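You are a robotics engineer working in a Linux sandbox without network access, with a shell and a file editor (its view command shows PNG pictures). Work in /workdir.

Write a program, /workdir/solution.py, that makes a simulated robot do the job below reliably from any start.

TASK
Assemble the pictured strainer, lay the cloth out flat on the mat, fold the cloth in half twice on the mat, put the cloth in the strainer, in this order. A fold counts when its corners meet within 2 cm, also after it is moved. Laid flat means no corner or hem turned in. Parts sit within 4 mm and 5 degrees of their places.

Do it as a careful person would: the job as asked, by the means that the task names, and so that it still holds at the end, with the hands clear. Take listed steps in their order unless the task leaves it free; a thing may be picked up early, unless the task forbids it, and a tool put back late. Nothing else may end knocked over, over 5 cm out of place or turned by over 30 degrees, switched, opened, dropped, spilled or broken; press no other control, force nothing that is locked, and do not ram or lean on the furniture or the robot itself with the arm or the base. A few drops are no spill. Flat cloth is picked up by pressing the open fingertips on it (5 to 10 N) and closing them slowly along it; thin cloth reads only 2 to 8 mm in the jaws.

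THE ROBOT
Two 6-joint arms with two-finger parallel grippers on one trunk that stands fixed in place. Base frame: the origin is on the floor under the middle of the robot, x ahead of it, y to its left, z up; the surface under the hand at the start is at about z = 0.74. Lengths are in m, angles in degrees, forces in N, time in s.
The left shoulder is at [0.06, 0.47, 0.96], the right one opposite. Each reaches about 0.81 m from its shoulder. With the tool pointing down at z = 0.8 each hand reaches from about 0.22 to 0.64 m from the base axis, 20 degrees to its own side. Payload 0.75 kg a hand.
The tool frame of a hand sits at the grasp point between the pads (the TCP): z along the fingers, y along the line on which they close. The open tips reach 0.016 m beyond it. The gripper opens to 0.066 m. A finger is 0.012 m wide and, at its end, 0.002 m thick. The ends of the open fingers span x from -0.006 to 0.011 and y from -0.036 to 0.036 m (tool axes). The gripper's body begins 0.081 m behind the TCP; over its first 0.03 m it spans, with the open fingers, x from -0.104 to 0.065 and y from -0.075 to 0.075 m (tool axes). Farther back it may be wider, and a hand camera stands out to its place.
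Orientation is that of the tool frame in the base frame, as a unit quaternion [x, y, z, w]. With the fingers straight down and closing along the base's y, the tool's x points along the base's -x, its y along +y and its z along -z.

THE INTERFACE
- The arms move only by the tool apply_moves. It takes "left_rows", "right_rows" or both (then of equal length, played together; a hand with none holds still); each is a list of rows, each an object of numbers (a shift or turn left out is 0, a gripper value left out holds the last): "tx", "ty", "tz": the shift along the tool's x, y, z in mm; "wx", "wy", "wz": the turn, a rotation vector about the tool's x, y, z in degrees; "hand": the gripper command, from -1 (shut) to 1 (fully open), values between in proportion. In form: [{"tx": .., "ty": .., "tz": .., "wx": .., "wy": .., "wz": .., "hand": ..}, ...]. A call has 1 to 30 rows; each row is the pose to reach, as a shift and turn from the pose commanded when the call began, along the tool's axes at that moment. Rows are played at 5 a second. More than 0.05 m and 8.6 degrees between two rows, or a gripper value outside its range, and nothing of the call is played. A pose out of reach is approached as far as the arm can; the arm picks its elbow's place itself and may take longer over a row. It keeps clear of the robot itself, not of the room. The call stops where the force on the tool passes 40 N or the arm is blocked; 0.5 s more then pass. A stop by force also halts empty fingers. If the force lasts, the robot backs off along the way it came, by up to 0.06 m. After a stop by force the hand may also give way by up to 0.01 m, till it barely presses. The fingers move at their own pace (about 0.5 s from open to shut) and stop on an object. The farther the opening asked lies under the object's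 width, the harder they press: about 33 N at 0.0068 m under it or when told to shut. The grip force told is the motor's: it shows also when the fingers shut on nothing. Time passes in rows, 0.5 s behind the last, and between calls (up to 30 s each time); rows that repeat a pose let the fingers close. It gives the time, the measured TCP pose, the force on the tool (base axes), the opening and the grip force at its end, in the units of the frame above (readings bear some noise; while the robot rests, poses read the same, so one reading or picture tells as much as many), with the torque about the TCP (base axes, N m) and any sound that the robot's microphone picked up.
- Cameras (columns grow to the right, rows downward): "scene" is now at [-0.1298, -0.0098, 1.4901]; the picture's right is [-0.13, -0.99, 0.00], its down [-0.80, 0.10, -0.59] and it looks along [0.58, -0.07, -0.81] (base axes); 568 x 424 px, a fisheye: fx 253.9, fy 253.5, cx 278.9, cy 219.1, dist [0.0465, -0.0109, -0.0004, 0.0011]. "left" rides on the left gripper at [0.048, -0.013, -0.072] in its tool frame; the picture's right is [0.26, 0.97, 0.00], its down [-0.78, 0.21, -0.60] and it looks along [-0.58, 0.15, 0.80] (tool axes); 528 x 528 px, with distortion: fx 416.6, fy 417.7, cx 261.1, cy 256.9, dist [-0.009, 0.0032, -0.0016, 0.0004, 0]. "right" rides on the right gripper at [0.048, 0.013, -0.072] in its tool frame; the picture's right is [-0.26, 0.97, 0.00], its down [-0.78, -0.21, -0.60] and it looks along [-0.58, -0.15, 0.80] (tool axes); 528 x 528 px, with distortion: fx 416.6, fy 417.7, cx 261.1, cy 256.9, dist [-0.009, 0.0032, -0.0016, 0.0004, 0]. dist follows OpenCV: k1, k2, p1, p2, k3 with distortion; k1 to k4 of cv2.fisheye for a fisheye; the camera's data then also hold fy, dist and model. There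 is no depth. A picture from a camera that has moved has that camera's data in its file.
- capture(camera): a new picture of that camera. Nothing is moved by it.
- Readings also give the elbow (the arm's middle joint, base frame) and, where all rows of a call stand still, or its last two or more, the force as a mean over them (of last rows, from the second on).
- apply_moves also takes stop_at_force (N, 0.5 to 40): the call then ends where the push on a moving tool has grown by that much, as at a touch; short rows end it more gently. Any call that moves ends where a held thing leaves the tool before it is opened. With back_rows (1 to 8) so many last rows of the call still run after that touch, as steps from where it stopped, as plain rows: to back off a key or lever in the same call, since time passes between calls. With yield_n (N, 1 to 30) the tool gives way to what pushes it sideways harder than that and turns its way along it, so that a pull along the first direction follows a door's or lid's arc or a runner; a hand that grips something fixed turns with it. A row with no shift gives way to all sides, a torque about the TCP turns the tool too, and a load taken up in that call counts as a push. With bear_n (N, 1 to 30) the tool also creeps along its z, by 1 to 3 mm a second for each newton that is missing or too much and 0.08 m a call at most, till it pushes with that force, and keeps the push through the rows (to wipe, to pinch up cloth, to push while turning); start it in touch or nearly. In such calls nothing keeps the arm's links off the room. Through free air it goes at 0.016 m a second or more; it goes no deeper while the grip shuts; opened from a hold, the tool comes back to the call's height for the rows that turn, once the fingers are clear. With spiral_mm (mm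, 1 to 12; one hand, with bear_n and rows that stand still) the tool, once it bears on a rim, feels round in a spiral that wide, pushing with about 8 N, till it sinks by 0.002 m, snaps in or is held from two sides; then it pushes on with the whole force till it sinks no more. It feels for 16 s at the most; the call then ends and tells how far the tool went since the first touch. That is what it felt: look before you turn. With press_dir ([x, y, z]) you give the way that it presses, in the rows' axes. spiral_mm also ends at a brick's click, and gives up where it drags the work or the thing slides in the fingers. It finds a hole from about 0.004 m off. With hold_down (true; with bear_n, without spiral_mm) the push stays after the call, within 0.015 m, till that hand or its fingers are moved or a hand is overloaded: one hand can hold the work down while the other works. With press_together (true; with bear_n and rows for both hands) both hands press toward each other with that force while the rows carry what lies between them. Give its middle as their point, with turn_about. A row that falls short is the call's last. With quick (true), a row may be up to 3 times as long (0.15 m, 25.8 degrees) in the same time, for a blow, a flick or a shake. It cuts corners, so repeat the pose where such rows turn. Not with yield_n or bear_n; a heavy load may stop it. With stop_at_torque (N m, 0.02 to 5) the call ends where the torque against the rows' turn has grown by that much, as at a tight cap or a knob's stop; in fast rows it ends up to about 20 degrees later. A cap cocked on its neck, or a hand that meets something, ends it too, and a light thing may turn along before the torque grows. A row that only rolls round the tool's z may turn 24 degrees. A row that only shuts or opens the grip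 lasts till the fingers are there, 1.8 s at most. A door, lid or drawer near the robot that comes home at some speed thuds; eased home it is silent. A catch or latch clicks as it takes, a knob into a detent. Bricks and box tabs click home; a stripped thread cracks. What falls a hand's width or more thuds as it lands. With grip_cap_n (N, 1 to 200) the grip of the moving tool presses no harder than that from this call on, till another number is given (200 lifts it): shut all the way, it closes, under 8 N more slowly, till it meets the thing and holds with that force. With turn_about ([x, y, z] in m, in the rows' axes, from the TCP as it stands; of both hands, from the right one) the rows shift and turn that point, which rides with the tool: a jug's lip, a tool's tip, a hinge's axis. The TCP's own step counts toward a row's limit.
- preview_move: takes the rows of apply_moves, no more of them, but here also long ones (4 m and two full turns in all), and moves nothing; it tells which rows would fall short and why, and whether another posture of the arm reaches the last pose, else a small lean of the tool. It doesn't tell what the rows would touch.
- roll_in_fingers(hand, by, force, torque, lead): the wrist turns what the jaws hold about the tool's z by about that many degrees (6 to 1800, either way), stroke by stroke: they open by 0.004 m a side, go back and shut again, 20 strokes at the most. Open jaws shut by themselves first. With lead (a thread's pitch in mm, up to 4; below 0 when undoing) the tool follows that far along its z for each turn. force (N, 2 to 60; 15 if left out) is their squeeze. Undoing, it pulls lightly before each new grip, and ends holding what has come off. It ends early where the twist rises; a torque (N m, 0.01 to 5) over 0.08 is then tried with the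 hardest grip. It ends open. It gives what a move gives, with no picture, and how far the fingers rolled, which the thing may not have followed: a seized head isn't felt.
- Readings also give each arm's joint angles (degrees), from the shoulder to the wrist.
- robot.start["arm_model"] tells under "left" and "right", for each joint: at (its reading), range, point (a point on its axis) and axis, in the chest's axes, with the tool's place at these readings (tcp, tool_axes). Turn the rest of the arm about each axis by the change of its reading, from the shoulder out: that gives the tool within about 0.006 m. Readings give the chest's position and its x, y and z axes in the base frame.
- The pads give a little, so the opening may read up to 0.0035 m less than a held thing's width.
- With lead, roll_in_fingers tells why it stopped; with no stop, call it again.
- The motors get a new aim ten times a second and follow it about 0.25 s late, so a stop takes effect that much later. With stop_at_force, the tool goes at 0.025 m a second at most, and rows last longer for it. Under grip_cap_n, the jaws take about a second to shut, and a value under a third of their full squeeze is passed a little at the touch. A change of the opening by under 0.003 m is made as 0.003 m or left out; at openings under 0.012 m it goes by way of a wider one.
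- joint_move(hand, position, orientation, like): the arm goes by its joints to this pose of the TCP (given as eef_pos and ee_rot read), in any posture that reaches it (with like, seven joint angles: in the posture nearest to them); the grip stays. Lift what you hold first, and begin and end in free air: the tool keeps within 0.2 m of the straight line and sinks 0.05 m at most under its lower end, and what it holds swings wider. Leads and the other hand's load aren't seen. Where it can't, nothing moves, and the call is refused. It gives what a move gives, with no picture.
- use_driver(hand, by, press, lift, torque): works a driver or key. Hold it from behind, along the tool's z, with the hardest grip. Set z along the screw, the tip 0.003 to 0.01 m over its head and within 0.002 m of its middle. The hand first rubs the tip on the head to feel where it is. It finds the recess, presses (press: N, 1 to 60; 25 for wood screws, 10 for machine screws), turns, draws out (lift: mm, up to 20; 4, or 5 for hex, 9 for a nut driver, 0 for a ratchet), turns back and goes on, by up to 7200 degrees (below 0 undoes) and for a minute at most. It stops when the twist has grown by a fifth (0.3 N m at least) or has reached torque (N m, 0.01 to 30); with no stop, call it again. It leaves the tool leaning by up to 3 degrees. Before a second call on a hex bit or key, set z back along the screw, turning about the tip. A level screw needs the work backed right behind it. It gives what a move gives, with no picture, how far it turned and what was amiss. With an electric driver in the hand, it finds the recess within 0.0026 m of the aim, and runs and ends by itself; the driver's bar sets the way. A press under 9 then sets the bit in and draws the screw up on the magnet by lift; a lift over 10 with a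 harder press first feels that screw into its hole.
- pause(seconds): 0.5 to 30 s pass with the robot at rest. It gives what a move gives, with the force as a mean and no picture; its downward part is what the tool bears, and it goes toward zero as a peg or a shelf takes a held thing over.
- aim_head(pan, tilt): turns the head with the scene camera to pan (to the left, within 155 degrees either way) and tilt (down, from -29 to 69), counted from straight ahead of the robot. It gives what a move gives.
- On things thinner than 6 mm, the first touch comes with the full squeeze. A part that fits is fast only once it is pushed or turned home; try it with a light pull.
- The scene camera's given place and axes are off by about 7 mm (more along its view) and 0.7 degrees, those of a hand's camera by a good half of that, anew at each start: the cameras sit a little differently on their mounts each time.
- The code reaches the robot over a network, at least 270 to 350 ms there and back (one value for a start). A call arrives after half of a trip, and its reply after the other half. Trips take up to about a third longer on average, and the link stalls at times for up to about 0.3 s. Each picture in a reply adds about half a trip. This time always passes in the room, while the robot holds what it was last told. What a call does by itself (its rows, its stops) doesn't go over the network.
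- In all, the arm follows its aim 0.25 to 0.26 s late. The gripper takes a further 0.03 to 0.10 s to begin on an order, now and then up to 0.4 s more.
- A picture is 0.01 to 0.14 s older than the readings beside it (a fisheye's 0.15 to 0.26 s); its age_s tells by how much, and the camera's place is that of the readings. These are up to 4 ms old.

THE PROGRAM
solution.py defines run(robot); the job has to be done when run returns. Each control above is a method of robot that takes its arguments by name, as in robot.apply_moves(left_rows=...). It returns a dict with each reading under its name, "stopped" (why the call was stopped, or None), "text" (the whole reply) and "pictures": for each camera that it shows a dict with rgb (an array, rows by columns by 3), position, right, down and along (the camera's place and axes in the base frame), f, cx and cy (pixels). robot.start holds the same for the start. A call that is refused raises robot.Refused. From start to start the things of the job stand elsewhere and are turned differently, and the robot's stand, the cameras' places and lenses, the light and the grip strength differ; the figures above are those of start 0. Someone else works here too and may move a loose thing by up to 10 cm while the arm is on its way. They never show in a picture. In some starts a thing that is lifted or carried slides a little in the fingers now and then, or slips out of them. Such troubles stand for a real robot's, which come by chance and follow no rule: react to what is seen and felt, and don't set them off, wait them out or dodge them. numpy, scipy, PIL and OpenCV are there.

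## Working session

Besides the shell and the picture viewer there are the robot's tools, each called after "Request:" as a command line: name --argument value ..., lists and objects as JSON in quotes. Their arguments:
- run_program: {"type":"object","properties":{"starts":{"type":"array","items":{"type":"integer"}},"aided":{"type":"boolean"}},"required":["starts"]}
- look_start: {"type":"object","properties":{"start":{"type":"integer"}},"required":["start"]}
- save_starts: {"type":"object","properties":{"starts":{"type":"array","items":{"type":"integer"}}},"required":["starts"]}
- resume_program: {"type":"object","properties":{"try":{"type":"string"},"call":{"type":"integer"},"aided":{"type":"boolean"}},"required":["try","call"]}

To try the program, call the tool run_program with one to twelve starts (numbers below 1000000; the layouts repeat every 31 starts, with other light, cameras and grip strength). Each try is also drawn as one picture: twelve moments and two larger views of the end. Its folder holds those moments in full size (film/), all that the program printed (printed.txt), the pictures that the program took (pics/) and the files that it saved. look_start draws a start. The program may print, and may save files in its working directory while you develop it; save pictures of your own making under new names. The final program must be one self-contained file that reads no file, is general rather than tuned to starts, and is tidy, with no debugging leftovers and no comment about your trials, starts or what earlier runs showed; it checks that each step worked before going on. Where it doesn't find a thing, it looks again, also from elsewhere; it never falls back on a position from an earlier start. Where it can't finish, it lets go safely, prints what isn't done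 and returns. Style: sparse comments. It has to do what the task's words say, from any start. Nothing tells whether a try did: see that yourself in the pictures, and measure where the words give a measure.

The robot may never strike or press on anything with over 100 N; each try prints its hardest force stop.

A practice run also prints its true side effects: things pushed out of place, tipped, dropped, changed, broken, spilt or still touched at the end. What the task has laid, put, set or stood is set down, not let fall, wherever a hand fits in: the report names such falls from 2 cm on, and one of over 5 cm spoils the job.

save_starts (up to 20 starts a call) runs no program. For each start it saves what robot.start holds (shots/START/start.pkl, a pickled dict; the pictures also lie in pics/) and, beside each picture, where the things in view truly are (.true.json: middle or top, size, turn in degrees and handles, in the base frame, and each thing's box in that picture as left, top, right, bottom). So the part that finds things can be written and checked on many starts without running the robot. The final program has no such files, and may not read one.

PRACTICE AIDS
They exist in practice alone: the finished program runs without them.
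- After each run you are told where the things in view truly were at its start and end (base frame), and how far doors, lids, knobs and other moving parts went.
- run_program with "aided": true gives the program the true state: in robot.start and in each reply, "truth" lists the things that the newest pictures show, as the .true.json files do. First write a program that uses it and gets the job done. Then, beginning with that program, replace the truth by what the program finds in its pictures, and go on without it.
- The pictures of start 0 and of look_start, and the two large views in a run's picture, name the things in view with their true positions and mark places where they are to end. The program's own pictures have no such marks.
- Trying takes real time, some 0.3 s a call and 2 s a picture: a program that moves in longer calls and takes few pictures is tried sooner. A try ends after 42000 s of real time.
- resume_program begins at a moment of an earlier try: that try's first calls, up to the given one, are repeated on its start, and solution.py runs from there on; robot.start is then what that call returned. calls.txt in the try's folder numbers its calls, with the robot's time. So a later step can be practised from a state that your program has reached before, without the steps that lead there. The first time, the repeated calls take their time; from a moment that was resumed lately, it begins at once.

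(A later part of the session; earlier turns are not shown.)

Request:
run_program --starts '[2,3,4,5,6,7,8,9,10,0]' --aided true

```text
start 2: the program ran to its end; ended at 459 s after 223 calls; force stops 0; side effects: none; picture: runs/033_start2/film.png
truly, at the start (base frame, m): bearer rail middle [0.565, -0.299, 0.757], turned -91.0 degrees; bearer rail middle [0.603, -0.27, 0.757], turned -90.0 degrees; bearer rail middle [0.685, -0.237, 0.757], turned -92.0 degrees; strainer middle [0.386, 0.444, 0.758], turned -179.0 degrees; cloth middle [0.571, 0.336, 0.757], its own corners [[0.643, 0.421, 0.741], [0.642, 0.331, 0.744], [0.532, 0.228, 0.742], [0.58, 0.382, 0.762]], 27% lying open; mat top [0.453, 0.05, 0.744], turned 90.0 degrees; strain sieve top [0.386, 0.444, 0.751], turned -179.0 degrees; stoneware dish middle [0.398, -0.275, 0.765], turned -90.0 degrees; leaflet middle [0.794, 0.161, 0.873], turned -94.0 degrees
truly, at the end (base frame, m): bearer rail middle [0.565, -0.299, 0.757], turned -91.0 degrees; bearer rail middle [0.603, -0.27, 0.757], turned -90.0 degrees; bearer rail middle [0.685, -0.237, 0.757], turned -92.0 degrees; strainer middle [0.367, 0.541, 0.758], turned -180.0 degrees; cloth middle [0.425, 0.048, 0.755], its own corners [[0.397, 0.033, 0.75], [0.339, -0.047, 0.745], [0.335, -0.045, 0.752], [0.403, 0.027, 0.746]], 30% lying open; mat top [0.453, 0.05, 0.744], turned 90.0 degrees; strain sieve top [0.367, 0.541, 0.751], turned -180.0 degrees; stoneware dish middle [0.398, -0.275, 0.765], turned -90.0 degrees

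start 3: the program ran to its end; ended at 567 s after 270 calls; force stops 1, the hardest at 46 N; side effects: none; picture: runs/033_start3/film.png
truly, at the start (base frame, m): bearer rail middle [0.552, -0.363, 0.757], turned -89.0 degrees; bearer rail middle [0.601, -0.381, 0.757], turned -90.0 degrees; bearer rail middle [0.692, -0.368, 0.757], turned -91.0 degrees; strainer middle [0.378, 0.307, 0.758], turned 7.0 degrees; cloth middle [0.599, 0.244, 0.757], its own corners [[0.668, 0.329, 0.741], [0.64, 0.242, 0.741], [0.576, 0.154, 0.741], [0.602, 0.232, 0.781]], 29% lying open; mat top [0.453, -0.05, 0.744], turned 90.0 degrees; strain sieve top [0.378, 0.307, 0.751], turned 7.0 degrees
truly, at the end (base frame, m): bearer rail middle [0.552, -0.363, 0.757], turned -89.0 degrees; bearer rail middle [0.601, -0.381, 0.757], turned -90.0 degrees; bearer rail middle [0.692, -0.368, 0.757], turned -91.0 degrees; strainer middle [0.357, 0.534, 0.758], turned 6.0 degrees; cloth middle [0.44, -0.023, 0.753], its own corners [[0.427, 0.001, 0.746], [0.406, 0.031, 0.747], [0.324, -0.123, 0.751], [0.381, 0.032, 0.745]], 32% lying open; mat top [0.453, -0.05, 0.744], turned 90.0 degrees; strain sieve top [0.357, 0.534, 0.751], turned 6.0 degrees; stoneware dish middle [0.398, -0.375, 0.765], turned -90.0 degrees

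start 4: the program ran to its end; ended at 623 s after 315 calls; force stops 0; side effects: none; picture: runs/033_start4/film.png
truly, at the start (base frame, m): bearer rail middle [0.549, -0.298, 0.757], turned -89.0 degrees; bearer rail middle [0.6, -0.284, 0.757], turned -87.0 degrees; bearer rail middle [0.706, -0.346, 0.757], turned -76.0 degrees; strainer middle [0.381, 0.453, 0.758], turned 7.0 degrees; cloth middle [0.604, 0.359, 0.758], its own corners [[0.682, 0.435, 0.741], [0.678, 0.334, 0.741], [0.567, 0.3, 0.741], [0.618, 0.408, 0.765]], 28% lying open; mat top [0.453, 0.05, 0.744], turned 90.0 degrees; strain sieve top [0.381, 0.453, 0.751], turned 7.0 degrees; stoneware dish middle [0.398, -0.275, 0.765], turned -90.0 degrees; leaflet middle [0.728, 0.028, 0.873], turned -90.0 degrees
truly, at the end (base frame, m): bearer rail middle [0.549, -0.298, 0.757], turned -89.0 degrees; bearer rail middle [0.6, -0.284, 0.757], turned -87.0 degrees; bearer rail middle [0.706, -0.346, 0.757], turned -76.0 degrees; strainer middle [0.366, 0.548, 0.758], turned 7.0 degrees; cloth middle [0.432, 0.045, 0.753], its own corners [[0.418, 0.014, 0.745], [0.369, -0.004, 0.745], [0.368, -0.001, 0.746], [0.455, 0.063, 0.745]], 24% lying open; mat top [0.453, 0.05, 0.744], turned 90.0 degrees; strain sieve top [0.366, 0.548, 0.751], turned 7.0 degrees; stoneware dish middle [0.398, -0.275, 0.765], turned -90.0 degrees

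start 5: the program ran to its end; ended at 463 s after 190 calls; force stops 0; side effects: none; picture: runs/033_start5/film.png
truly, at the start (base frame, m): bearer rail middle [0.554, -0.361, 0.757], turned -89.0 degrees; bearer rail middle [0.635, -0.387, 0.757], turned -93.0 degrees; bearer rail middle [0.71, -0.41, 0.757], turned 96.0 degrees; strainer middle [0.372, 0.295, 0.758], turned -94.0 degrees; cloth middle [0.617, 0.239, 0.763], its own corners [[0.661, 0.328, 0.741], [0.643, 0.229, 0.741], [0.601, 0.123, 0.746], [0.646, 0.312, 0.765]], 22% lying open; mat top [0.453, -0.05, 0.744], turned 90.0 degrees; strain sieve top [0.372, 0.295, 0.751], turned -94.0 degrees; stoneware dish middle [0.398, -0.375, 0.765], turned -90.0 degrees
truly, at the end (base frame, m): bearer rail middle [0.554, -0.361, 0.757], turned -89.0 degrees; bearer rail middle [0.635, -0.387, 0.757], turned -93.0 degrees; bearer rail middle [0.71, -0.41, 0.757], turned 96.0 degrees; strainer middle [0.359, 0.545, 0.758], turned -94.0 degrees; cloth middle [0.421, -0.013, 0.748], its own corners [[0.548, -0.129, 0.757], [0.292, -0.142, 0.745], [0.28, 0.049, 0.748], [0.546, 0.022, 0.755]], 74% lying open; mat top [0.453, -0.05, 0.744], turned 90.0 degrees; strain sieve top [0.359, 0.545, 0.751], turned -94.0 degrees; stoneware dish middle [0.398, -0.375, 0.765], turned -90.0 degrees

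start 6: the program ran to its end; ended at 497 s after 209 calls; force stops 0; side effects: none; picture: runs/033_start6/film.png
truly, at the start (base frame, m): bearer rail middle [0.553, -0.373, 0.757], turned -87.0 degrees; bearer rail middle [0.603, -0.385, 0.757], turned -89.0 degrees; bearer rail middle [0.682, -0.332, 0.757], turned -92.0 degrees; strainer middle [0.375, 0.323, 0.758], turned 84.0 degrees; cloth middle [0.613, 0.262, 0.758], its own corners [[0.685, 0.328, 0.741], [0.648, 0.24, 0.741], [0.573, 0.196, 0.749], [0.603, 0.341, 0.757]], 23% lying open; mat top [0.453, -0.05, 0.744], turned 90.0 degrees; strain sieve top [0.375, 0.323, 0.751], turned 84.0 degrees; stoneware dish middle [0.398, -0.375, 0.765], turned -90.0 degrees
truly, at the end (base frame, m): bearer rail middle [0.553, -0.373, 0.757], turned -87.0 degrees; bearer rail middle [0.603, -0.385, 0.757], turned -89.0 degrees; bearer rail middle [0.682, -0.332, 0.757], turned -92.0 degrees; strainer middle [0.368, 0.535, 0.758], turned 83.0 degrees; cloth middle [0.42, -0.043, 0.746], its own corners [[0.285, -0.18, 0.745], [0.542, -0.179, 0.762], [0.545, 0.092, 0.759], [0.286, 0.091, 0.745]], 96% lying open; mat top [0.453, -0.05, 0.744], turned 90.0 degrees; strain sieve top [0.368, 0.535, 0.751], turned 83.0 degrees; stoneware dish middle [0.398, -0.375, 0.765], turned -90.0 degrees

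start 7: the program ran to its end; ended at 589 s after 284 calls; force stops 0; side effects: none; picture: runs/033_start7/film.png
truly, at the start (base frame, m): bearer rail middle [0.557, -0.435, 0.757], turned -92.0 degrees; bearer rail middle [0.603, -0.37, 0.757], turned -90.0 degrees; bearer rail middle [0.653, -0.29, 0.757], turned -98.0 degrees; strainer middle [0.385, 0.282, 0.758], turned -84.0 degrees; cloth middle [0.596, 0.262, 0.756], its own corners [[0.646, 0.353, 0.741], [0.627, 0.245, 0.741], [0.562, 0.154, 0.741], [0.618, 0.323, 0.742]], 25% lying open; mat top [0.453, -0.05, 0.744], turned 90.0 degrees; strain sieve top [0.385, 0.282, 0.751], turned -84.0 degrees; stoneware dish middle [0.398, -0.375, 0.765], turned -90.0 degrees
truly, at the end (base frame, m): bearer rail middle [0.557, -0.435, 0.757], turned -92.0 degrees; bearer rail middle [0.603, -0.37, 0.757], turned -90.0 degrees; bearer rail middle [0.653, -0.29, 0.757], turned -98.0 degrees; strainer middle [0.37, 0.543, 0.758], turned -85.0 degrees; cloth middle [0.444, -0.045, 0.754], its own corners [[0.519, 0.073, 0.755], [0.535, 0.046, 0.76], [0.339, -0.132, 0.763], [0.338, -0.124, 0.769]], 28% lying open; mat top [0.453, -0.05, 0.744], turned 90.0 degrees; strain sieve top [0.37, 0.543, 0.751], turned -85.0 degrees; stoneware dish middle [0.398, -0.375, 0.765], turned -90.0 degrees

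start 8: the program ran to its end; ended at 559 s after 252 calls; force stops 0; side effects: none; picture: runs/033_start8/film.png
truly, at the start (base frame, m): bearer rail middle [0.551, -0.399, 0.757], turned -88.0 degrees; bearer rail middle [0.601, -0.373, 0.757], turned -92.0 degrees; bearer rail middle [0.677, -0.373, 0.757], turned -80.0 degrees; strainer middle [0.381, 0.253, 0.758], turned -94.0 degrees; cloth middle [0.566, 0.271, 0.756], its own corners [[0.646, 0.341, 0.741], [0.645, 0.252, 0.747], [0.518, 0.185, 0.741], [0.494, 0.319, 0.783]], 31% lying open; mat top [0.453, -0.05, 0.744], turned 90.0 degrees; strain sieve top [0.381, 0.253, 0.751], turned -94.0 degrees; stoneware dish middle [0.398, -0.375, 0.765], turned -90.0 degrees
truly, at the end (base frame, m): bearer rail middle [0.551, -0.399, 0.757], turned -88.0 degrees; bearer rail middle [0.601, -0.373, 0.757], turned -92.0 degrees; bearer rail middle [0.677, -0.373, 0.757], turned -80.0 degrees; strainer middle [0.368, 0.541, 0.758], turned -94.0 degrees; cloth middle [0.426, -0.028, 0.749], its own corners [[0.539, -0.032, 0.745], [0.545, -0.026, 0.747], [0.358, -0.146, 0.76], [0.361, -0.136, 0.745]], 41% lying open; mat top [0.453, -0.05, 0.744], turned 90.0 degrees; strain sieve top [0.368, 0.541, 0.751], turned -94.0 degrees; stoneware dish middle [0.398, -0.375, 0.765], turned -90.0 degrees

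start 9: the program ran to its end; ended at 541 s after 266 calls; force stops 1, the hardest at 48 N; side effects: none; picture: runs/033_start9/film.png
truly, at the start (base frame, m): bearer rail middle [0.545, -0.376, 0.757], turned -92.0 degrees; bearer rail middle [0.601, -0.354, 0.757], turned -83.0 degrees; bearer rail middle [0.679, -0.311, 0.757], turned 91.0 degrees; strainer middle [0.392, 0.32, 0.758], turned -93.0 degrees; cloth middle [0.601, 0.298, 0.757], its own corners [[0.647, 0.389, 0.741], [0.63, 0.29, 0.741], [0.591, 0.186, 0.766], [0.613, 0.357, 0.742]], 27% lying open; mat top [0.453, 0.0, 0.744], turned 90.0 degrees; strain sieve top [0.392, 0.32, 0.751], turned -93.0 degrees
truly, at the end (base frame, m): bearer rail middle [0.545, -0.376, 0.757], turned -92.0 degrees; bearer rail middle [0.601, -0.354, 0.757], turned -83.0 degrees; bearer rail middle [0.679, -0.311, 0.757], turned 91.0 degrees; strainer middle [0.366, 0.537, 0.758], turned -94.0 degrees; cloth middle [0.455, 0.017, 0.75], its own corners [[0.5, 0.111, 0.749], [0.428, -0.039, 0.765], [0.516, 0.084, 0.745], [0.525, 0.092, 0.745]], 29% lying open; mat top [0.453, 0.0, 0.744], turned 90.0 degrees; strain sieve top [0.366, 0.537, 0.751], turned -94.0 degrees; stoneware dish middle [0.398, -0.325, 0.765], turned -90.0 degrees

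start 10: the program ran to its end; ended at 369 s after 187 calls; force stops 0; side effects: none; picture: runs/033_start10/film.png
truly, at the start (base frame, m): bearer rail middle [0.553, -0.378, 0.757], turned -89.0 degrees; bearer rail middle [0.626, -0.403, 0.757], turned -81.0 degrees; bearer rail middle [0.718, -0.412, 0.757], turned 87.0 degrees; strainer middle [0.389, 0.314, 0.758], turned 0.0 degrees; cloth middle [0.626, 0.264, 0.758], its own corners [[0.682, 0.347, 0.741], [0.649, 0.247, 0.741], [0.588, 0.17, 0.761], [0.64, 0.342, 0.743]], 25% lying open; mat top [0.453, -0.05, 0.744], turned 90.0 degrees; strain sieve top [0.389, 0.314, 0.751], turned 0.0 degrees
truly, at the end (base frame, m): bearer rail middle [0.553, -0.378, 0.757], turned -89.0 degrees; bearer rail middle [0.626, -0.403, 0.757], turned -81.0 degrees; bearer rail middle [0.718, -0.412, 0.757], turned 87.0 degrees; strainer middle [0.368, 0.543, 0.758], turned -1.0 degrees; cloth middle [0.462, -0.031, 0.751], its own corners [[0.539, 0.034, 0.758], [0.442, -0.05, 0.758], [0.526, 0.026, 0.755], [0.535, 0.035, 0.746]], 27% lying open; mat top [0.453, -0.05, 0.744], turned 90.0 degrees; strain sieve top [0.368, 0.543, 0.751], turned -1.0 degrees; stoneware dish middle [0.398, -0.375, 0.765], turned -90.0 degrees

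start 0: the program ran to its end; ended at 646 s after 327 calls; force stops 0; side effects: none; picture: runs/033_start0/film.png
truly, at the start (base frame, m): bearer rail middle [0.568, -0.399, 0.757], turned -91.0 degrees; bearer rail middle [0.756, -0.447, 0.757], turned -93.0 degrees; bearer rail middle [0.659, -0.173, 0.757], turned -86.0 degrees; strainer middle [0.387, 0.274, 0.758], turned -86.0 degrees; cloth middle [0.605, 0.208, 0.757], its own corners [[0.647, 0.301, 0.741], [0.632, 0.202, 0.741], [0.604, 0.084, 0.748], [0.618, 0.283, 0.747]], 27% lying open; mat top [0.453, -0.05, 0.744], turned 90.0 degrees; strain sieve top [0.387, 0.274, 0.751], turned -86.0 degrees; stoneware dish middle [0.398, -0.375, 0.765], turned -90.0 degrees
truly, at the end (base frame, m): bearer rail middle [0.568, -0.399, 0.757], turned -91.0 degrees; bearer rail middle [0.756, -0.447, 0.757], turned -93.0 degrees; bearer rail middle [0.659, -0.173, 0.757], turned -86.0 degrees; strainer middle [0.361, 0.539, 0.758], turned -87.0 degrees; cloth middle [0.422, -0.024, 0.75], its own corners [[0.371, -0.129, 0.747], [0.426, -0.055, 0.745], [0.414, -0.057, 0.745], [0.373, -0.136, 0.745]], 35% lying open; mat top [0.453, -0.05, 0.744], turned 90.0 degrees; strain sieve top [0.361, 0.539, 0.751], turned -87.0 degrees; stoneware dish middle [0.398, -0.375, 0.765], turned -90.0 degrees
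```

```bash
cd /workdir; for s in 0 2 3 4 7 8 9 10; do echo "== $s"; sed -n '/FOLD1/,$p' runs/033_start$s/dbg.txt | grep -E " Z (before|under|clamped|laid|released|patted|D done|S hung|S laid)|TROUBLE|STOP|overhang|FLAT" | sed 's/ f \[[^]]*\]//; s/^\[[0-9]* [0-9]*s /[/' | cut -c1-170 | head -24; done 2>&1
```

```text
== 0
[p24] Z before held [8, 6, 1] free [11, 0, 2] h-f [-270, 4, -6] h-tip [-18, -11, -280] z [3, 5, -1, -2] most 280 [65.8, 65.8]
[p24] Z under held [7, 8, 5] free [11, 0, 2] h-f [-271, -2, 6] h-tip [-11, 31, -17] z [3, 5, 13, 8] most 280 [65.8, 65.8]
[p25] Z clamped held [9, 3, 6] free [11, 0, 2] h-f [-261, 0, 21] h-tip [0, 18, 12] z [3, 5, 28, 22] most 271 [2.6, 2.6]
[p26] Z laid held [-17, 8, 3] free [11, 0, 2] h-f [-10, -7, 24] h-tip [4, 14, 13] z [4, 6, 31, 28] most 34 [3.1, 2.3]
[p28] Z released held [-3, 5, -2] free [11, -1, 4] h-f [-8, 2, 11] h-tip [-3, -17, -108] z [1, 5, 13, 15] most 17 [15.9, 16.4]
[p30] Z patted held [-3, 5, -1] free [11, -2, 2] h-f [-9, 2, 8] h-tip [-3, 0, -111] z [1, 3, 10, 11] most 18 [0.0, 65.8]
[p32] Z D done held [0, -4, -3] free [-10, 1, 1] h-f [10, -4, 11] h-tip [-58, -67, -115] z [-3, -2, 7, 10] most 19 [65.8, 65.8]
[p34] Z D done held [1, -4, -2] free [-10, 1, 2] h-f [10, -2, 11] h-tip [-67, 475, -210] z [-2, 0, 9, 11] most 19 [65.8, 65.8]
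[p36] overhang -0.02
[p36] Z under held [0, -5, -1] free [-14, -14, 9] h-f [8, -12, 11] h-tip [-4, -35, -11] z [1, 10, 16, 17] most 25 [65.8, 65.8]
[p37] Z clamped held [0, -1, 0] free [-15, -13, 13] h-f [10, -12, 10] h-tip [2, -19, 15] z [10, 23, 26, 26] most 25 [65.8, 3.4]
[p38] Z S hung held [0, -1, -1] free [-14, -10, 15] h-f [11, -8, 12] h-tip [3, -14, 20] z [230, 245, 249, 250] most 24 [65.8, 3.4]
[p39] Z S laid held [0, -1, -2] free [-14, -6, 17] h-f [10, -6, 14] h-tip [2, -9, 23] z [18, 35, 39, 41] most 24 [65.8, 3.4]
[p40] Z released held [0, -2, -1] free [-12, -5, 9] h-f [12, -8, 10] h-tip [-2, 1, -111] z [1, 10, 15, 16] most 19 [65.8, 15.9]
[p42] Z D done held [-1, -3, -1] free [-8, -2, 4] h-f [14, -6, 10] h-tip [-57, -70, -113] z [-3, 1, 9, 10] most 20 [65.8, 66.0]
[p44] Z D done held [-1, -2, -1] free [-9, -2, 5] h-f [13, -5, 11] h-tip [-64, 475, -210] z [-3, 2, 10, 11] most 20 [65.8, 66.0]
[p46] overhang -0.0183
[p46] Z under held [-1, -2, -1] free [-15, -14, 11] h-f [11, -11, 11] h-tip [2, -35, -10] z [1, 12, 17, 18] most 25 [65.8, 66.0]
[p47] Z clamped held [-2, 0, -1] free [-13, -12, 12] h-f [14, -10, 8] h-tip [8, -20, 16] z [12, 24, 26, 27] most 23 [65.8, 3.9]
[p48] Z S hung held [-2, -1, -1] free [-13, -9, 14] h-f [14, -7, 10] h-tip [9, -15, 20] z [232, 246, 249, 250] most 22 [65.8, 3.9]
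[p49] Z S laid held [-2, -1, 0] free [-13, -5, 14] h-f [14, -5, 12] h-tip [9, -10, 23] z [21, 35, 40, 40] most 22 [65.8, 3.9]
[p50] Z released held [-2, -1, -2] free [-8, 1, 6] h-f [17, -5, 7] h-tip [1, 1, -115] z [1, 7, 10, 12] most 23 [65.8, 15.6]
[p52] Z D done held [-3, -1, -2] free [-7, 7, 7] h-f [5, -15, 8] h-tip [-88, 2, -114] z [-3, 4, 8, 10] most 21 [65.8, 66.0]
[p55] Z S hung held [-4, 8, -17] free [-12, -2, 0] h-f [58, 68, 148] h-tip [-1, -7, -22] z [1, 1, 140, 157] most 181 [65.8, 4.4]
== 2
[p14] Z before held [4, 1, 2] free [4, 1, 2] h-f [-273, -21, -8] h-tip [-33, 4, -292] z [5, 7, -1, -3] most 277 [65.5, 65.9]
[p14] Z under held [0, 20, 15] free [4, 1, 2] h-f [-269, -31, 2] h-tip [-17, 30, -21] z [5, 7, 15, 0] most 273 [65.5, 65.9]
[p15] Z clamped held [1, 25, 16] free [5, 1, 2] h-f [-266, -26, 14] h-tip [-16, 13, 7] z [5, 7, 28, 12] most 271 [2.9, 2.5]
[p16] Z laid held [-9, 25, 18] free [4, 1, 1] h-f [-14, -13, 22] h-tip [16, 9, 10] z [5, 6, 36, 18] most 36 [2.9, 2.5]
[p18] Z released held [-5, 18, -17] free [5, 0, 1] h-f [-13, 9, 10] h-tip [13, -7, -108] z [4, 5, 6, 23] most 25 [15.8, 16.2]
[p20] Z patted held [-5, -1, -11] free [5, -1, 1] h-f [-18, 26, 4] h-tip [-9, 10, -116] z [2, 3, 1, 12] most 34 [0.0, 65.9]
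[p22] Z D done held [3, -1, -13] free [-4, 3, 1] h-f [5, -31, 6] h-tip [-94, 590, -217] z [-3, -2, -3, 10] most 34 [65.9, 65.9]
[p24] Z D done held [4, -1, -14] free [-5, 2, 1] h-f [11, -29, 6] h-tip [-86, 569, -216] z [-3, -2, -3, 11] most 34 [65.9, 65.9]
[p26] Z D done held [3, -2, -13] free [-5, 2, 1] h-f [10, -29, 9] h-tip [-75, 574, -214] z [-3, -2, 0, 13] most 34 [65.9, 65.9]
[p28] overhang -0.0197
[p28] Z under held [4, -3, -8] free [-5, 2, 1] h-f [11, -21, 18] h-tip [-9, -31, -11] z [-3, -2, 12, 20] most 32 [65.9, 65.9]
[p29] Z clamped held [0, 1, -3] free [-5, 2, 1] h-f [18, -25, 28] h-tip [-1, -21, 14] z [-2, -1, 25, 28] most 44 [65.9, 2.9]
[p30] Z S hung held [2, 0, -3] free [-3, 1, -5] h-f [47, 64, 240] h-tip [-9, -16, 16] z [7, 2, 243, 246] most 256 [65.9, 2.9]
[p31] Z S laid held [3, -1, -2] free [-7, 5, 2] h-f [-68, -64, 34] h-tip [-6, -12, 21] z [3, 5, 37, 39] most 101 [65.9, 2.9]
[p32] Z released held [4, -2, -7] free [-6, 6, 4] h-f [-62, -77, 0] h-tip [2, 5, -120] z [2, 6, 1, 8] most 99 [65.9, 15.8]
== 3
[p19] Z before held [16, 3, 5] free [-16, 24, 3] h-f [-274, 4, -3] h-tip [25, -78, -226] z [1, 4, 2, -3] most 290 [65.6, 66.0]
[p19] STOPPED stopped in row 1 (right hand): the force on the tool passed its limit at 46 N (the readings are from after the stop); the commanded pose is now the measured
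[p19] Z under held [16, 4, 6] free [-16, 24, 3] h-f [-274, -1, 10] h-tip [-15, 34, -17] z [1, 4, 15, 9] most 290 [65.6, 66.0]
[p20] Z clamped held [18, 3, 6] free [-16, 24, 3] h-f [-270, 0, 24] h-tip [-7, 21, 15] z [1, 4, 30, 24] most 288 [2.2, 2.7]
[p21] Z laid held [-23, 8, 1] free [-17, 23, 4] h-f [-18, 6, 32] h-tip [6, 17, 16] z [1, 5, 36, 35] most 55 [2.1, 2.5]
[p23] Z released held [-10, 5, -7] free [-17, 24, 2] h-f [-10, 10, 4] h-tip [6, -23, -117] z [2, 4, 4, 11] most 34 [15.8, 16.3]
[p25] Z patted held [-11, 4, -7] free [-17, 24, 2] h-f [-11, 11, 4] h-tip [4, 6, -115] z [1, 3, 3, 10] most 35 [0.0, 66.0]
[p27] Z D done held [9, -5, -9] free [14, -26, 3] h-f [10, -12, 7] h-tip [-64, -70, -119] z [-4, -1, 0, 9] most 35 [66.0, 66.0]
[p29] Z D done held [9, -3, -9] free [18, -23, 3] h-f [14, -10, 7] h-tip [-54, 477, -213] z [-1, 2, 3, 12] most 35 [66.0, 66.0]
[p31] overhang -0.0153
[p31] Z under held [9, -4, -6] free [21, -20, 14] h-f [13, -11, 7] h-tip [10, -37, -14] z [0, 14, 11, 17] most 37 [66.0, 66.0]
[p32] Z clamped held [4, -2, -12] free [22, -20, 3] h-f [13, -11, 6] h-tip [14, -23, 7] z [10, 13, 11, 23] most 34 [66.0, 1.8]
[p33] Z S hung held [-24, 27, 0] free [-85, 34, -230] h-f [2, -10, -113] h-tip [-50, 7, -228] z [231, 1, 3, 3] most 247 [66.0, 1.8]
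[p34] Z S laid held [-21, 30, 1] free [56, 155, -16] h-f [64, 61, -6] h-tip [82, 138, -14] z [17, 1, 3, 2] most 174 [66.0, 1.8]
[p35] Z released held [-21, 30, 1] free [58, 155, -6] h-f [64, 61, -2] h-tip [84, 167, -123] z [7, 1, 3, 2] most 174 [66.0, 16.4]
== 4
[p16] Z before held [4, 3, 6] free [3, 2, 6] h-f [-274, -17, 5] h-tip [-4, -34, -250] z [3, 9, 14, 8] most 277 [65.7, 65.9]
[p16] Z under held [7, 4, 9] free [3, 3, 6] h-f [-271, -24, 14] h-tip [-19, 24, -7] z [3, 9, 24, 15] most 277 [65.7, 65.9]
[p17] Z clamped held [13, 0, 2] free [3, 2, 6] h-f [-265, -14, 19] h-tip [-11, 18, 13] z [3, 9, 26, 24] most 273 [2.9, 2.5]
[p18] Z laid held [-13, 8, 2] free [4, 2, 7] h-f [-12, -1, 26] h-tip [14, 18, 16] z [3, 10, 33, 31] most 34 [3.4, 2.4]
[p20] Z released held [-4, 5, -2] free [3, 1, 7] h-f [-10, 7, -4] h-tip [10, -12, -121] z [2, 9, 1, 3] most 18 [16.0, 16.2]
[p22] Z patted held [-3, 5, -2] free [4, 1, 6] h-f [-10, 7, -3] h-tip [-10, 7, -121] z [2, 8, 1, 3] most 18 [0.0, 65.7]
[p24] Z D done held [2, -5, -1] free [-4, -1, 4] h-f [12, -8, -2] h-tip [-83, 578, -221] z [-2, 2, -2, -1] most 18 [65.9, 65.7]
[p26] Z D done held [2, -4, -1] free [-4, -1, 4] h-f [12, -8, -2] h-tip [-85, 566, -222] z [-2, 2, -2, -1] most 17 [65.9, 65.7]
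[p28] Z D done held [3, -5, -2] free [-4, -1, 5] h-f [12, -7, -2] h-tip [-76, 570, -222] z [-1, 4, -1, 1] most 19 [65.9, 65.7]
[p30] overhang -0.0162
[p30] Z under held [1, 4, -8] free [-4, 0, 7] h-f [12, -4, 2] h-tip [8, -32, -11] z [11, 18, 13, 21] most 15 [65.9, 65.7]
[p31] Z clamped held [-1, 0, -1] free [3, -1, 2] h-f [10, -9, 8] h-tip [12, -21, 17] z [18, 20, 27, 28] most 18 [65.9, 3.2]
[p32] Z S hung held [-2, 0, -2] free [2, -2, 2] h-f [8, -10, 10] h-tip [9, -25, 17] z [236, 238, 246, 248] most 19 [65.9, 3.1]
[p33] Z S laid held [-1, 0, -2] free [3, 1, 1] h-f [8, -3, 14] h-tip [7, -10, 27] z [30, 31, 43, 45] most 18 [65.9, 2.9]
[p34] Z released held [-2, -2, -3] free [1, 2, 2] h-f [10, -9, 0] h-tip [4, -1, -122] z [1, 3, 1, 4] most 14 [65.9, 15.8]
[p36] Z D done held [-2, -2, -4] free [1, 2, 2] h-f [10, -8, 1] h-tip [-83, 569, -221] z [-3, -1, -3, 1] most 13 [65.9, 65.9]
[p38] overhang -0.0203
[p38] Z under held [-1, 2, -9] free [0, 1, 2] h-f [12, -4, 8] h-tip [-3, -31, -13] z [5, 7, 10, 19] most 18 [65.9, 65.9]
[p39] Z clamped held [-2, -1, -1] free [0, 0, 2] h-f [11, -8, 10] h-tip [-6, -19, 13] z [12, 14, 23, 24] most 18 [65.9, 3.6]
[p40] Z S hung held [-2, 1, -2] free [0, -1, 2] h-f [7, -10, 12] h-tip [-9, -20, 10] z [226, 228, 238, 240] most 19 [65.9, 3.6]
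[p41] Z S laid held [-3, 0, -2] free [0, 1, 2] h-f [8, -2, 14] h-tip [-10, -9, 18] z [21, 23, 35, 37] most 18 [65.9, 3.6]
[p42] Z released held [-3, -2, -2] free [1, -1, 1] h-f [13, -15, 0] h-tip [-12, 1, -123] z [1, 2, 1, 3] most 20 [65.9, 15.5]
[p44] Z D done held [-2, 3, -2] free [-2, -1, 1] h-f [-11, -16, 0] h-tip [-46, 696, -221] z [1, 2, 1, 3] most 21 [65.9, 65.8]
[p47] Z S hung held [2, -6, -13] free [-18, -7, 18] h-f [-10, -7, 22] h-tip [4, -13, -23] z [117, 135, 141, 154] most 42 [65.9, 4.1]
== 7
[p24] Z before held [-3, 0, 6] free [-6, 4, 7] h-f [-272, -2, -4] h-tip [12, -70, -214] z [2, 9, 4, -2] most 277 [66.0, 65.7]
[p24] Z under held [-2, 7, 8] free [-6, 4, 7] h-f [-272, -7, 6] h-tip [-18, 36, -17] z [2, 9, 16, 8] most 276 [66.0, 65.7]
[p25] Z clamped held [0, 7, 7] free [-6, 4, 7] h-f [-267, -8, 21] h-tip [-13, 21, 15] z [2, 9, 30, 23] most 271 [2.9, 2.4]
[p26] Z laid held [-6, 8, 3] free [-5, 4, 8] h-f [-14, 0, 26] h-tip [16, 16, 15] z [2, 10, 33, 30] most 36 [3.6, 2.4]
[p28] Z released held [2, 3, -4] free [-5, 5, 5] h-f [-10, 3, 4] h-tip [13, -23, -114] z [2, 7, 6, 10] most 16 [16.3, 16.1]
[p32] Z patted held [3, 2, -3] free [-5, 5, 3] h-f [-11, 4, 2] h-tip [4, 10, -116] z [2, 5, 4, 7] most 16 [0.0, 65.6]
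[p36] Z D done held [-3, -1, -6] free [3, -5, 3] h-f [10, -5, 4] h-tip [-92, 485, -217] z [-2, 1, 1, 7] most 17 [66.0, 65.6]
[p38] Z D done held [-3, -1, -4] free [5, -5, 5] h-f [11, -4, 4] h-tip [-71, 474, -214] z [0, 5, 5, 9] most 18 [66.0, 65.6]
[p40] overhang -0.0121
[p40] Z under held [-4, 0, 0] free [3, -1, 1] h-f [10, -12, 14] h-tip [6, -31, -8] z [4, 5, 19, 19] most 23 [66.0, 65.6]
[p41] Z clamped held [-5, -1, -6] free [3, -7, 6] h-f [20, -5, 8] h-tip [12, -12, 12] z [12, 18, 20, 26] most 28 [66.0, 2.7]
[p42] Z S hung held [-15, 20, -6] free [2, -4, 7] h-f [46, 62, -226] h-tip [38, 57, -222] z [229, 236, 3, 9] most 247 [66.0, 2.7]
[p43] Z S laid held [-16, 26, -6] free [1, -2, 8] h-f [188, 188, -8] h-tip [179, 184, -3] z [19, 27, 12, 18] most 270 [66.0, 2.7]
[p44] Z released held [-16, 27, -5] free [-1, 8, 6] h-f [189, 187, -8] h-tip [182, 211, -110] z [19, 25, 11, 16] most 272 [66.0, 15.9]
== 8
[p22] Z before held [4, 4, 8] free [3, 8, 7] h-f [-272, 10, -10] h-tip [27, -78, -222] z [7, 14, 5, -3] most 275 [65.9, 65.9]
[p22] Z under held [5, 14, 16] free [4, 8, 7] h-f [-270, 1, 0] h-tip [-10, 28, -18] z [7, 14, 18, 2] most 275 [65.9, 65.9]
[p23] Z clamped held [6, 6, 7] free [4, 8, 7] h-f [-263, 6, 14] h-tip [-3, 18, 13] z [7, 14, 28, 21] most 268 [2.7, 2.7]
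[p24] Z laid held [-14, 9, 4] free [6, 8, 10] h-f [-10, 0, 21] h-tip [6, 16, 13] z [4, 14, 32, 28] most 32 [3.0, 2.7]
[p26] Z released held [3, 4, -7] free [4, 8, 8] h-f [-8, 4, 12] h-tip [1, -20, -99] z [6, 14, 19, 26] most 22 [16.2, 15.4]
[p28] Z patted held [2, 3, -8] free [4, 2, 1] h-f [-8, 4, 8] h-tip [6, -3, -111] z [1, 2, 5, 13] most 15 [0.0, 65.9]
[p30] Z D done held [-3, -3, -8] free [-4, -3, 1] h-f [8, -4, 8] h-tip [-69, -66, -117] z [-3, -2, 2, 10] most 17 [65.9, 65.9]
[p32] Z D done held [-4, -3, -7] free [-3, -3, 4] h-f [10, -3, 10] h-tip [-73, 484, -212] z [-3, 1, 5, 12] most 18 [65.9, 65.9]
[p34] overhang -0.0108
[p34] Z under held [-5, -3, -5] free [-8, -21, 18] h-f [8, -13, 12] h-tip [4, -36, -7] z [-1, 17, 18, 23] most 33 [65.9, 65.9]
[p35] Z clamped held [-6, -3, -3] free [-4, -8, 22] h-f [8, -4, 16] h-tip [15, -20, 21] z [5, 27, 31, 34] most 31 [65.9, 2.4]
[p36] Z S hung held [7, 6, 0] free [7, -2, 19] h-f [43, -39, -232] h-tip [53, -54, -228] z [224, 243, 1, 1] most 248 [65.9, 2.4]
[p37] Z S laid held [6, 6, 2] free [2, -3, 21] h-f [183, 106, -20] h-tip [195, 93, -15] z [12, 33, 3, 1] most 217 [65.9, 2.4]
[p38] Z released held [6, 6, 2] free [-3, -10, 15] h-f [183, 111, -6] h-tip [196, 122, -122] z [1, 16, 3, 1] most 222 [65.9, 15.4]
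== 9
[p30] Z before held [12, 27, 11] free [-7, -7, 0] h-f [-273, -16, 2] h-tip [25, -59, -238] z [1, 1, 8, -3] most 284 [65.4, 66.0]
[p30] STOPPED stopped in row 1 (left hand): the force on the tool passed its limit at 48 N (the readings are from after the stop); the commanded pose is now the measured 
[p30] Z under held [9, 14, 10] free [-7, -7, 0] h-f [-274, -22, 1] h-tip [-17, 20, -27] z [1, 1, 7, -3] most 283 [65.4, 66.0]
[p31] Z clamped held [16, 12, 24] free [-8, -8, 0] h-f [-271, -24, 8] h-tip [-13, 8, -4] z [1, 1, 21, -3] most 284 [2.7, 2.7]
[p32] Z laid held [79, 122, -1] free [-7, -8, 0] h-f [-53, -67, 26] h-tip [-28, -51, 10] z [1, 1, 27, 28] most 165 [3.0, 2.7]
[p34] Z released held [72, 149, -15] free [-9, -8, 0] h-f [-56, -54, 12] h-tip [-32, -76, -111] z [1, 1, 6, 21] most 165 [15.9, 16.2]
[p36] Z patted held [71, 151, -16] free [-9, -8, 0] h-f [-56, -52, 12] h-tip [-47, -65, -112] z [1, 1, 5, 21] most 167 [0.0, 66.0]
== 10
[p22] Z before held [10, -5, 15] free [4, -2, 14] h-f [-269, 34, 0] h-tip [-4, -18, -269] z [2, 16, 16, 1] most 279 [65.8, 66.1]
[p22] Z under held [10, -4, 6] free [4, -2, 14] h-f [-268, 32, 9] h-tip [5, 31, -10] z [2, 16, 21, 15] most 277 [65.8, 66.1]
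[p23] Z clamped held [9, -11, 7] free [4, -2, 14] h-f [-258, 28, 18] h-tip [14, 11, 17] z [2, 16, 31, 24] most 267 [1.4, 2.8]
[p24] Z laid held [-69, -77, -17] free [3, -1, 15] h-f [-47, -43, 12] h-tip [-48, -23, 4] z [1, 16, 12, 29] most 116 [1.0, 2.8]
[p26] Z released held [-85, -75, 1] free [4, -2, 14] h-f [-50, -46, 6] h-tip [-55, -60, -109] z [1, 15, 14, 13] most 125 [16.1, 15.7]
[p28] Z patted held [-84, -76, 3] free [4, -1, 12] h-f [-53, -46, 4] h-tip [-39, -45, -108] z [2, 14, 14, 11] most 128 [0.0, 65.8]
```

```bash
cd /workdir && grep -E "creep" runs/033_start2/dbg.txt | cut -c1-150 | head -24; grep -E "drawn|pressed \[[-0-9]" runs/033_start2/dbg.txt | grep -v open | cut -c1-150 | head -20;  for s in 5 6; do echo "== $s"; grep -E "STEP|FLAT|FOLD|TROUBLE|STOP|FAILED|OVER" runs/033_start$s/dbg.txt | cut -c1-170; done
```

```text
[120 270s p14] creep [([-0.5, 0.2, -0.1], np.float64(6.3)), ([-0.8, 0.5, -0.9], np.float64(5.3))]
[121 271s p14] creep [([0.8, 0.1, -0.2], np.float64(4.3)), ([-0.5, 0.4, 0.4], np.float64(4.7))]
[122 272s p14] creep [([-0.3, 0.8, -0.2], np.float64(2.5)), ([-0.4, -1.0, 0.3], np.float64(2.8))]
[123 273s p14] creep [([-0.4, -0.7, -0.1], np.float64(1.8)), ([0.6, 0.1, -0.0], np.float64(1.6))]
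[124 274s p14] creep [([0.4, -0.5, 0.9], np.float64(1.9)), ([-0.2, 0.4, 0.1], np.float64(1.0))]
[125 275s p14] creep [([-0.4, -0.6, 0.6], np.float64(1.6)), ([-0.3, 0.9, 0.6], np.float64(1.5))]
[126 276s p14] creep [([0.5, 2.1, -0.7], np.float64(0.3)), ([-0.2, -0.2, -0.1], np.float64(0.7))]
[127 277s p14] creep [([2.5, 7.6, -2.1], np.float64(0.2)), ([0.2, -0.6, -0.3], np.float64(1.6))]
[128 278s p14] creep [([-3.4, -5.5, 0.9], np.float64(4.1)), ([0.2, 0.3, 0.7], np.float64(3.7))]
[201 424s p28] creep [([0.2, -1.7, -0.1], np.float64(6.1))]
[202 425s p28] creep [([0.3, 0.0, 0.4], np.float64(4.8))]
[203 426s p28] creep [([-0.6, 0.0, 0.3], np.float64(2.8))]
[204 427s p28] creep [([-0.4, 0.4, 0.5], np.float64(2.2))]
[205 428s p28] creep [([1.0, -0.3, -0.1], np.float64(0.7))]
[206 429s p28] creep [([-2.2, -0.1, -0.0], np.float64(0.8))]
[207 430s p28] creep [([1.3, -0.4, 0.0], np.float64(0.9))]
[208 432s p28] creep [([-0.4, 1.1, 0.1], np.float64(2.0))]
[209 432s p28] creep [([1.4, 0.3, -0.4], np.float64(2.6))]
[161 345s p22] pressed [-2.2, 0.5, -2.6] [-2.3, 2.3, 6.0]
[162 348s p22] drawn [-9.4, -5.4, -2.3] 0 [3.1, -2.5, 2.7]
[163 350s p22] drawn [-8.9, -4.6, -2.1] 0 [2.8, -2.5, 4.2]
[164 352s p22] drawn [-12.2, -5.1, -2.0] 0 [2.4, -3.8, 1.3]
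[165 355s p22] drawn [-5.3, -0.3, -2.2] -1 [1.1, 0.0, 2.8]
[175 375s p24] pressed [-1.9, 1.2, -2.2] [-0.3, 0.9, 3.4]
[176 376s p24] drawn [-10.6, -7.0, -1.8] 0 [-1.0, 2.1, 1.7]
[177 378s p24] drawn [-10.0, -7.3, -2.0] 0 [-1.9, 3.5, 2.1]
[178 379s p24] drawn [-9.9, -7.3, -2.2] 0 [-0.4, 2.5, 2.8]
[179 380s p24] drawn [-6.5, -4.0, -1.9] -1 [-1.2, 1.7, 3.1]
[188 400s p26] pressed [-1.3, 2.7, -2.2] [-0.4, 1.3, 5.1]
[189 401s p26] drawn [6.0, 7.0, -2.0] 0 [-0.9, -2.5, 2.7]
[190 402s p26] drawn [6.2, 6.4, -1.9] 0 [0.7, -3.1, 2.1]
[191 404s p26] drawn [6.5, 6.2, -2.0] 0 [-0.5, -3.2, 2.5]
[192 405s p26] drawn [4.1, 4.7, -2.4] 1 [2.8, -1.8, 2.1]
== 5
[58 136s p6] STEP corner True [16.3, 16.3]
[85 204s p9] STEP corner False [2.2, 0.0]
[130 315s p15] STEP corner True [16.3, 15.7]
[163 383s p19] STEP hem True [40.3, 40.0]
[186 455s p21] STEP hem True [30.4, 30.1]
[190 462s p23] OVERTIME
== 6
[34 61s p4] STEP corner False [0.0, 66.0]
[75 148s p7] STEP corner True [15.9, 15.5]
[123 273s p12] STEP corner True [15.9, 15.9]
[151 334s p14] STEP hem True [40.0, 40.3]
[170 385s p16] STEP hem True [29.6, 30.2]
[188 436s p18] STEP hem True [29.6, 30.2]
[205 489s p20] STEP hem True [30.2, 29.9]
[209 495s p22] OVERTIME
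```

```bash
cd /workdir && for r in 033_start3 033_start9 033_start10 033_start0 033_start2 032_start6; do echo "== $r"; sed -n '/FLAT/,/FOLD1/p' runs/$r/dbg.txt | grep -E "FLAT|SQUARED|fold plan|pinched|gathered|lifted|laid|opened|FOLD1" | tail -9 | sed 's/^\[[0-9]* [0-9]*s /[/' | cut -c1-200; done
```

```text
== 033_start3
[p14] pinched [('left', 0.0, array([ 0.6, -0.8,  1.7])), ('right', 0.0, array([-0.2,  0.8,  1.7]))] [0, 0]
[p16] SQUARED open 0.96 top 0.756 [[551, -120, 11], [285, -91, 1], [320, 181, 1], [580, 145, 1]] sides [268 275 262 267]
[p16] fold plan 3.3354 [('left', array([0.4451, 0.0927]), -81), ('right', array([ 0.4232, -0.1348]), -81)] -90.0
[p16] pinched [('left', 0.0021, array([0.4, 0.4, 1. ])), ('right', 0.0023, array([-3. , -0.1,  1.5]))] [40, 40]
[p16] gathered open 0.87 gaps [([234, -40, 1], 1), ([235, -33, 10], 11)] most 361 [[536, -123, 11], [301, -90, 1], [342, 181, 0], [576, 142, 1]]
[p16] lifted open 0.11 gaps [([7, -17, -28], 22), ([9, -13, -1], 34)] most 287 [[318, 72, 34], [309, 86, 35], [299, 359, 50], [306, 342, 22]]
[p17] laid open 0.49 gaps [([-16, 25, 3], 4), ([-16, -3, -5], -3)] most 291 [[254, 114, -3], [270, 117, 2], [545, 98, 1], [529, 123, 4]]
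[p17] opened open 0.51 gaps [([-16, 24, 3], 4), ([-16, -3, -5], -3)] most 290 [[254, 114, -3], [270, 117, 2], [544, 100, 1], [528, 124, 4]]
[p19] FOLD1 open 0.52 gaps [([-16, 24, 3], 4), ([-16, -3, -5], -3)] most 290 [[254, 114, -3], [270, 117, 2], [544, 100, 1], [528, 124, 4]]
== 033_start9
[p25] pinched [('left', 0.0, array([ 1.6, -0.9,  2.2])), ('right', 0.0, array([ 0.4, -0.6,  0.2]))] [0, 0]
[p27] SQUARED open 0.99 top 0.757 [[293, -141, 12], [556, -140, 11], [559, 135, 10], [285, 127, 1]] sides [263 275 274 268]
[p27] fold plan 3.2736 [('left', array([0.4289, 0.1178]), -87), ('right', array([ 0.4321, -0.1137]), -87)] -90.0
[p27] pinched [('left', 0.0021, array([-0.5,  2.1,  2.1])), ('right', 0.0024, array([ 1.5, -1.6, -0.1]))] [40, 40]
[p27] gathered open 0.89 gaps [([244, -2, 9], 10), ([233, -8, 0], 11)] most 364 [[304, -138, 11], [537, -145, 11], [549, 132, 10], [305, 134, 1]]
[p27] lifted open 0.11 gaps [([11, -2, 2], 31), ([23, -12, 32], 55)] most 275 [[300, 44, 23], [323, 33, 55], [320, 305, 31], [309, 307, 29]]
[p28] laid open 0.51 gaps [([-8, -8, 0], 1), ([-14, -28, -10], -3)] most 287 [[263, 85, 7], [249, 57, -3], [527, 80, 1], [535, 88, 1]]
[p28] opened open 0.53 gaps [([-7, -8, 0], 1), ([-12, -27, -11], -3)] most 284 [[263, 83, 8], [251, 56, -3], [527, 81, 1], [534, 89, 1]]
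[p30] FOLD1 open 0.53 gaps [([-7, -7, 0], 1), ([-12, -27, -11], -3)] most 284 [[263, 83, 8], [251, 56, -3], [527, 82, 1], [534, 89, 1]]
== 033_start10
[p15] pinched [('left', 0.0, array([-0.7,  1.5,  1.4])), ('right', 0.0, array([3.9, 3.5, 5.7]))] [0, 0]
[p19] SQUARED open 0.99 top 0.757 [[274, 153, 10], [268, -117, 13], [538, -135, 3], [549, 136, 1]] sides [270 271 271 276]
[p19] fold plan 3.4569 [('left', array([0.4113, 0.0684]), -85), ('right', array([ 0.4071, -0.1562]), -85)] -90.0
[p19] pinched [('left', 0.0021, array([0.4, 1.8, 1. ])), ('right', 0.0024, array([-0.4,  0.5,  1.8]))] [40, 40]
[p19] gathered open 0.88 gaps [([243, -15, -10], 1), ([238, -15, -11], 3)] most 370 [[291, 152, 11], [289, -118, 14], [527, -133, 3], [534, 137, 1]]
[p19] lifted open 0.08 gaps [([11, -8, 0], 32), ([25, -13, -5], 34)] most 279 [[294, 354, 32], [278, 88, 39], [303, 75, 34], [306, 346, 32]]
[p20] laid open 0.44 gaps [([-4, 2, -13], 3), ([-9, 5, -19], -3)] most 278 [[529, 104, 16], [261, 116, 16], [252, 121, -3], [525, 106, 3]]
[p20] opened open 0.47 gaps [([-4, 2, -14], 2), ([-9, 5, -17], -2)] most 278 [[531, 104, 16], [262, 113, 15], [253, 118, -2], [527, 106, 2]]
[p22] FOLD1 open 0.51 gaps [([-4, 2, -14], 2), ([-10, 5, -15], 1)] most 279 [[541, 81, 16], [275, 114, 16], [265, 119, 1], [537, 83, 2]]
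== 033_start0
[p17] pinched [('left', 0.0, array([-1. ,  1.1,  2. ])), ('right', 0.0, array([1.7, 0.8, 1.2]))] [0, 0]
[p21] SQUARED open 0.99 top 0.754 [[557, -124, 1], [558, 144, 6], [285, 151, 1], [288, -123, 1]] sides [268 273 274 269]
[p21] fold plan 3.4557 [('left', array([0.4224, 0.0771]), -87), ('right', array([ 0.4236, -0.1477]), -87)] -90.0
[p21] pinched [('left', 0.0021, array([0.7, 0.7, 1.3])), ('right', 0.0021, array([0. , 0.9, 1. ]))] [40, 40]
[p21] gathered open 0.89 gaps [([239, -8, 5], 6), ([238, -2, 0], 1)] most 365 [[542, -125, 1], [543, 143, 6], [304, 152, 1], [304, -122, 1]]
[p21] lifted open 0.08 gaps [([12, -12, -1], 33), ([0, -5, 4], 38)] most 279 [[306, 72, 38], [310, 339, 33], [298, 351, 34], [306, 77, 34]]
[p22] laid open 0.45 gaps [([-11, 0, -1], 2), ([-9, -7, -1], -2)] most 280 [[258, 110, -2], [527, 107, 2], [538, 107, 3], [267, 117, -1]]
[p22] opened open 0.49 gaps [([-11, 0, -1], 3), ([-8, -6, -1], -2)] most 280 [[258, 109, -2], [527, 108, 3], [538, 108, 4], [266, 115, -1]]
[p24] FOLD1 open 0.49 gaps [([-11, 0, -2], 3), ([-8, -6, -1], -2)] most 280 [[258, 109, -2], [527, 108, 3], [538, 108, 5], [266, 115, -1]]
== 033_start2
[p9] pinched [('left', 0.0, array([-0.2,  0. ,  1.4])), ('right', 0.0, array([-0.9,  0.2,  0.8]))] [0, 0]
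[p11] SQUARED open 0.99 top 0.755 [[289, 103, 2], [296, -172, 1], [562, -167, 10], [564, 104, 1]] sides [275 266 271 275]
[p11] fold plan 3.5357 [('left', array([0.4279, 0.1362]), -88), ('right', array([ 0.4329, -0.0961]), -88)] -90.0
[p11] pinched [('left', 0.0025, array([-1.2, -0.1,  1.6])), ('right', 0.0022, array([-0.8, -1.3,  0.9]))] [40, 40]
[p11] gathered open 0.89 gaps [([242, 1, -1], 1), ([234, 6, 8], 9)] most 365 [[304, 102, 2], [316, -174, 1], [550, -168, 9], [546, 103, 1]]
[p11] lifted open 0.08 gaps [([3, -5, 3], 33), ([13, -3, 2], 37)] most 276 [[304, 269, 30], [294, -4, 35], [307, -7, 37], [307, 264, 33]]
[p12] laid open 0.48 gaps [([-4, -1, -2], 5), ([-3, -1, -2], -3)] most 277 [[523, 89, 7], [249, 66, -1], [246, 65, -3], [519, 88, 5]]
[p12] opened open 0.5 gaps [([-4, -1, -2], 5), ([-4, -1, -2], -3)] most 277 [[523, 89, 7], [250, 67, -1], [246, 66, -3], [519, 88, 5]]
[p14] FOLD1 open 0.5 gaps [([-4, -1, -2], 5), ([-4, -1, -2], -3)] most 277 [[523, 89, 7], [250, 67, -1], [246, 66, -3], [519, 88, 5]]
== 032_start6
[p16] pinched [('left', 0.0, array([ 1.6, -1.2,  1.6])), ('right', 0.0, array([-0.1,  0.7,  1.1]))] [0, 0]
[p18] SQUARED open 0.99 top 0.754 [[566, 152, 8], [564, -115, 1], [292, -118, 6], [290, 156, 1]] sides [267 272 274 276]
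[p18] fold plan 3.4277 [('left', array([0.4305, 0.0909]), -86), ('right', array([ 0.428 , -0.1351]), -86)] -90.0
[p18] pinched [('left', 0.0021, array([-0.1, -1.1,  1.8])), ('right', 0.0024, array([-0.1,  0.2,  0.9]))] [40, 40]
[p18] gathered open 0.84 gaps [([221, 9, -5], 1), ([244, 6, 7], 8)] most 355 [[551, 152, 8], [548, -115, 1], [328, -124, 6], [307, 146, 1]]
[p18] lifted open 0.11 gaps [([17, 13, -19], 40), ([11, 5, 1], 32)] most 279 [[326, 332, 32], [313, 69, 40], [296, 56, 59], [315, 327, 31]]
[p19] laid open 0.46 gaps [([11, 13, -2], 6), ([12, -14, 0], 3)] most 285 [[528, 102, 3], [254, 103, 6], [243, 90, 8], [516, 116, 3]]
[p19] opened open 0.5 gaps [([13, 15, 0], 6), ([13, -14, -1], 3)] most 284 [[527, 103, 3], [256, 103, 6], [243, 88, 6], [514, 117, 4]]
[p21] FOLD1 open 0.5 gaps [([14, 14, -1], 6), ([10, -10, -4], 4)] most 285 [[531, 87, 4], [260, 104, 6], [246, 90, 7], [521, 97, 8]]
```

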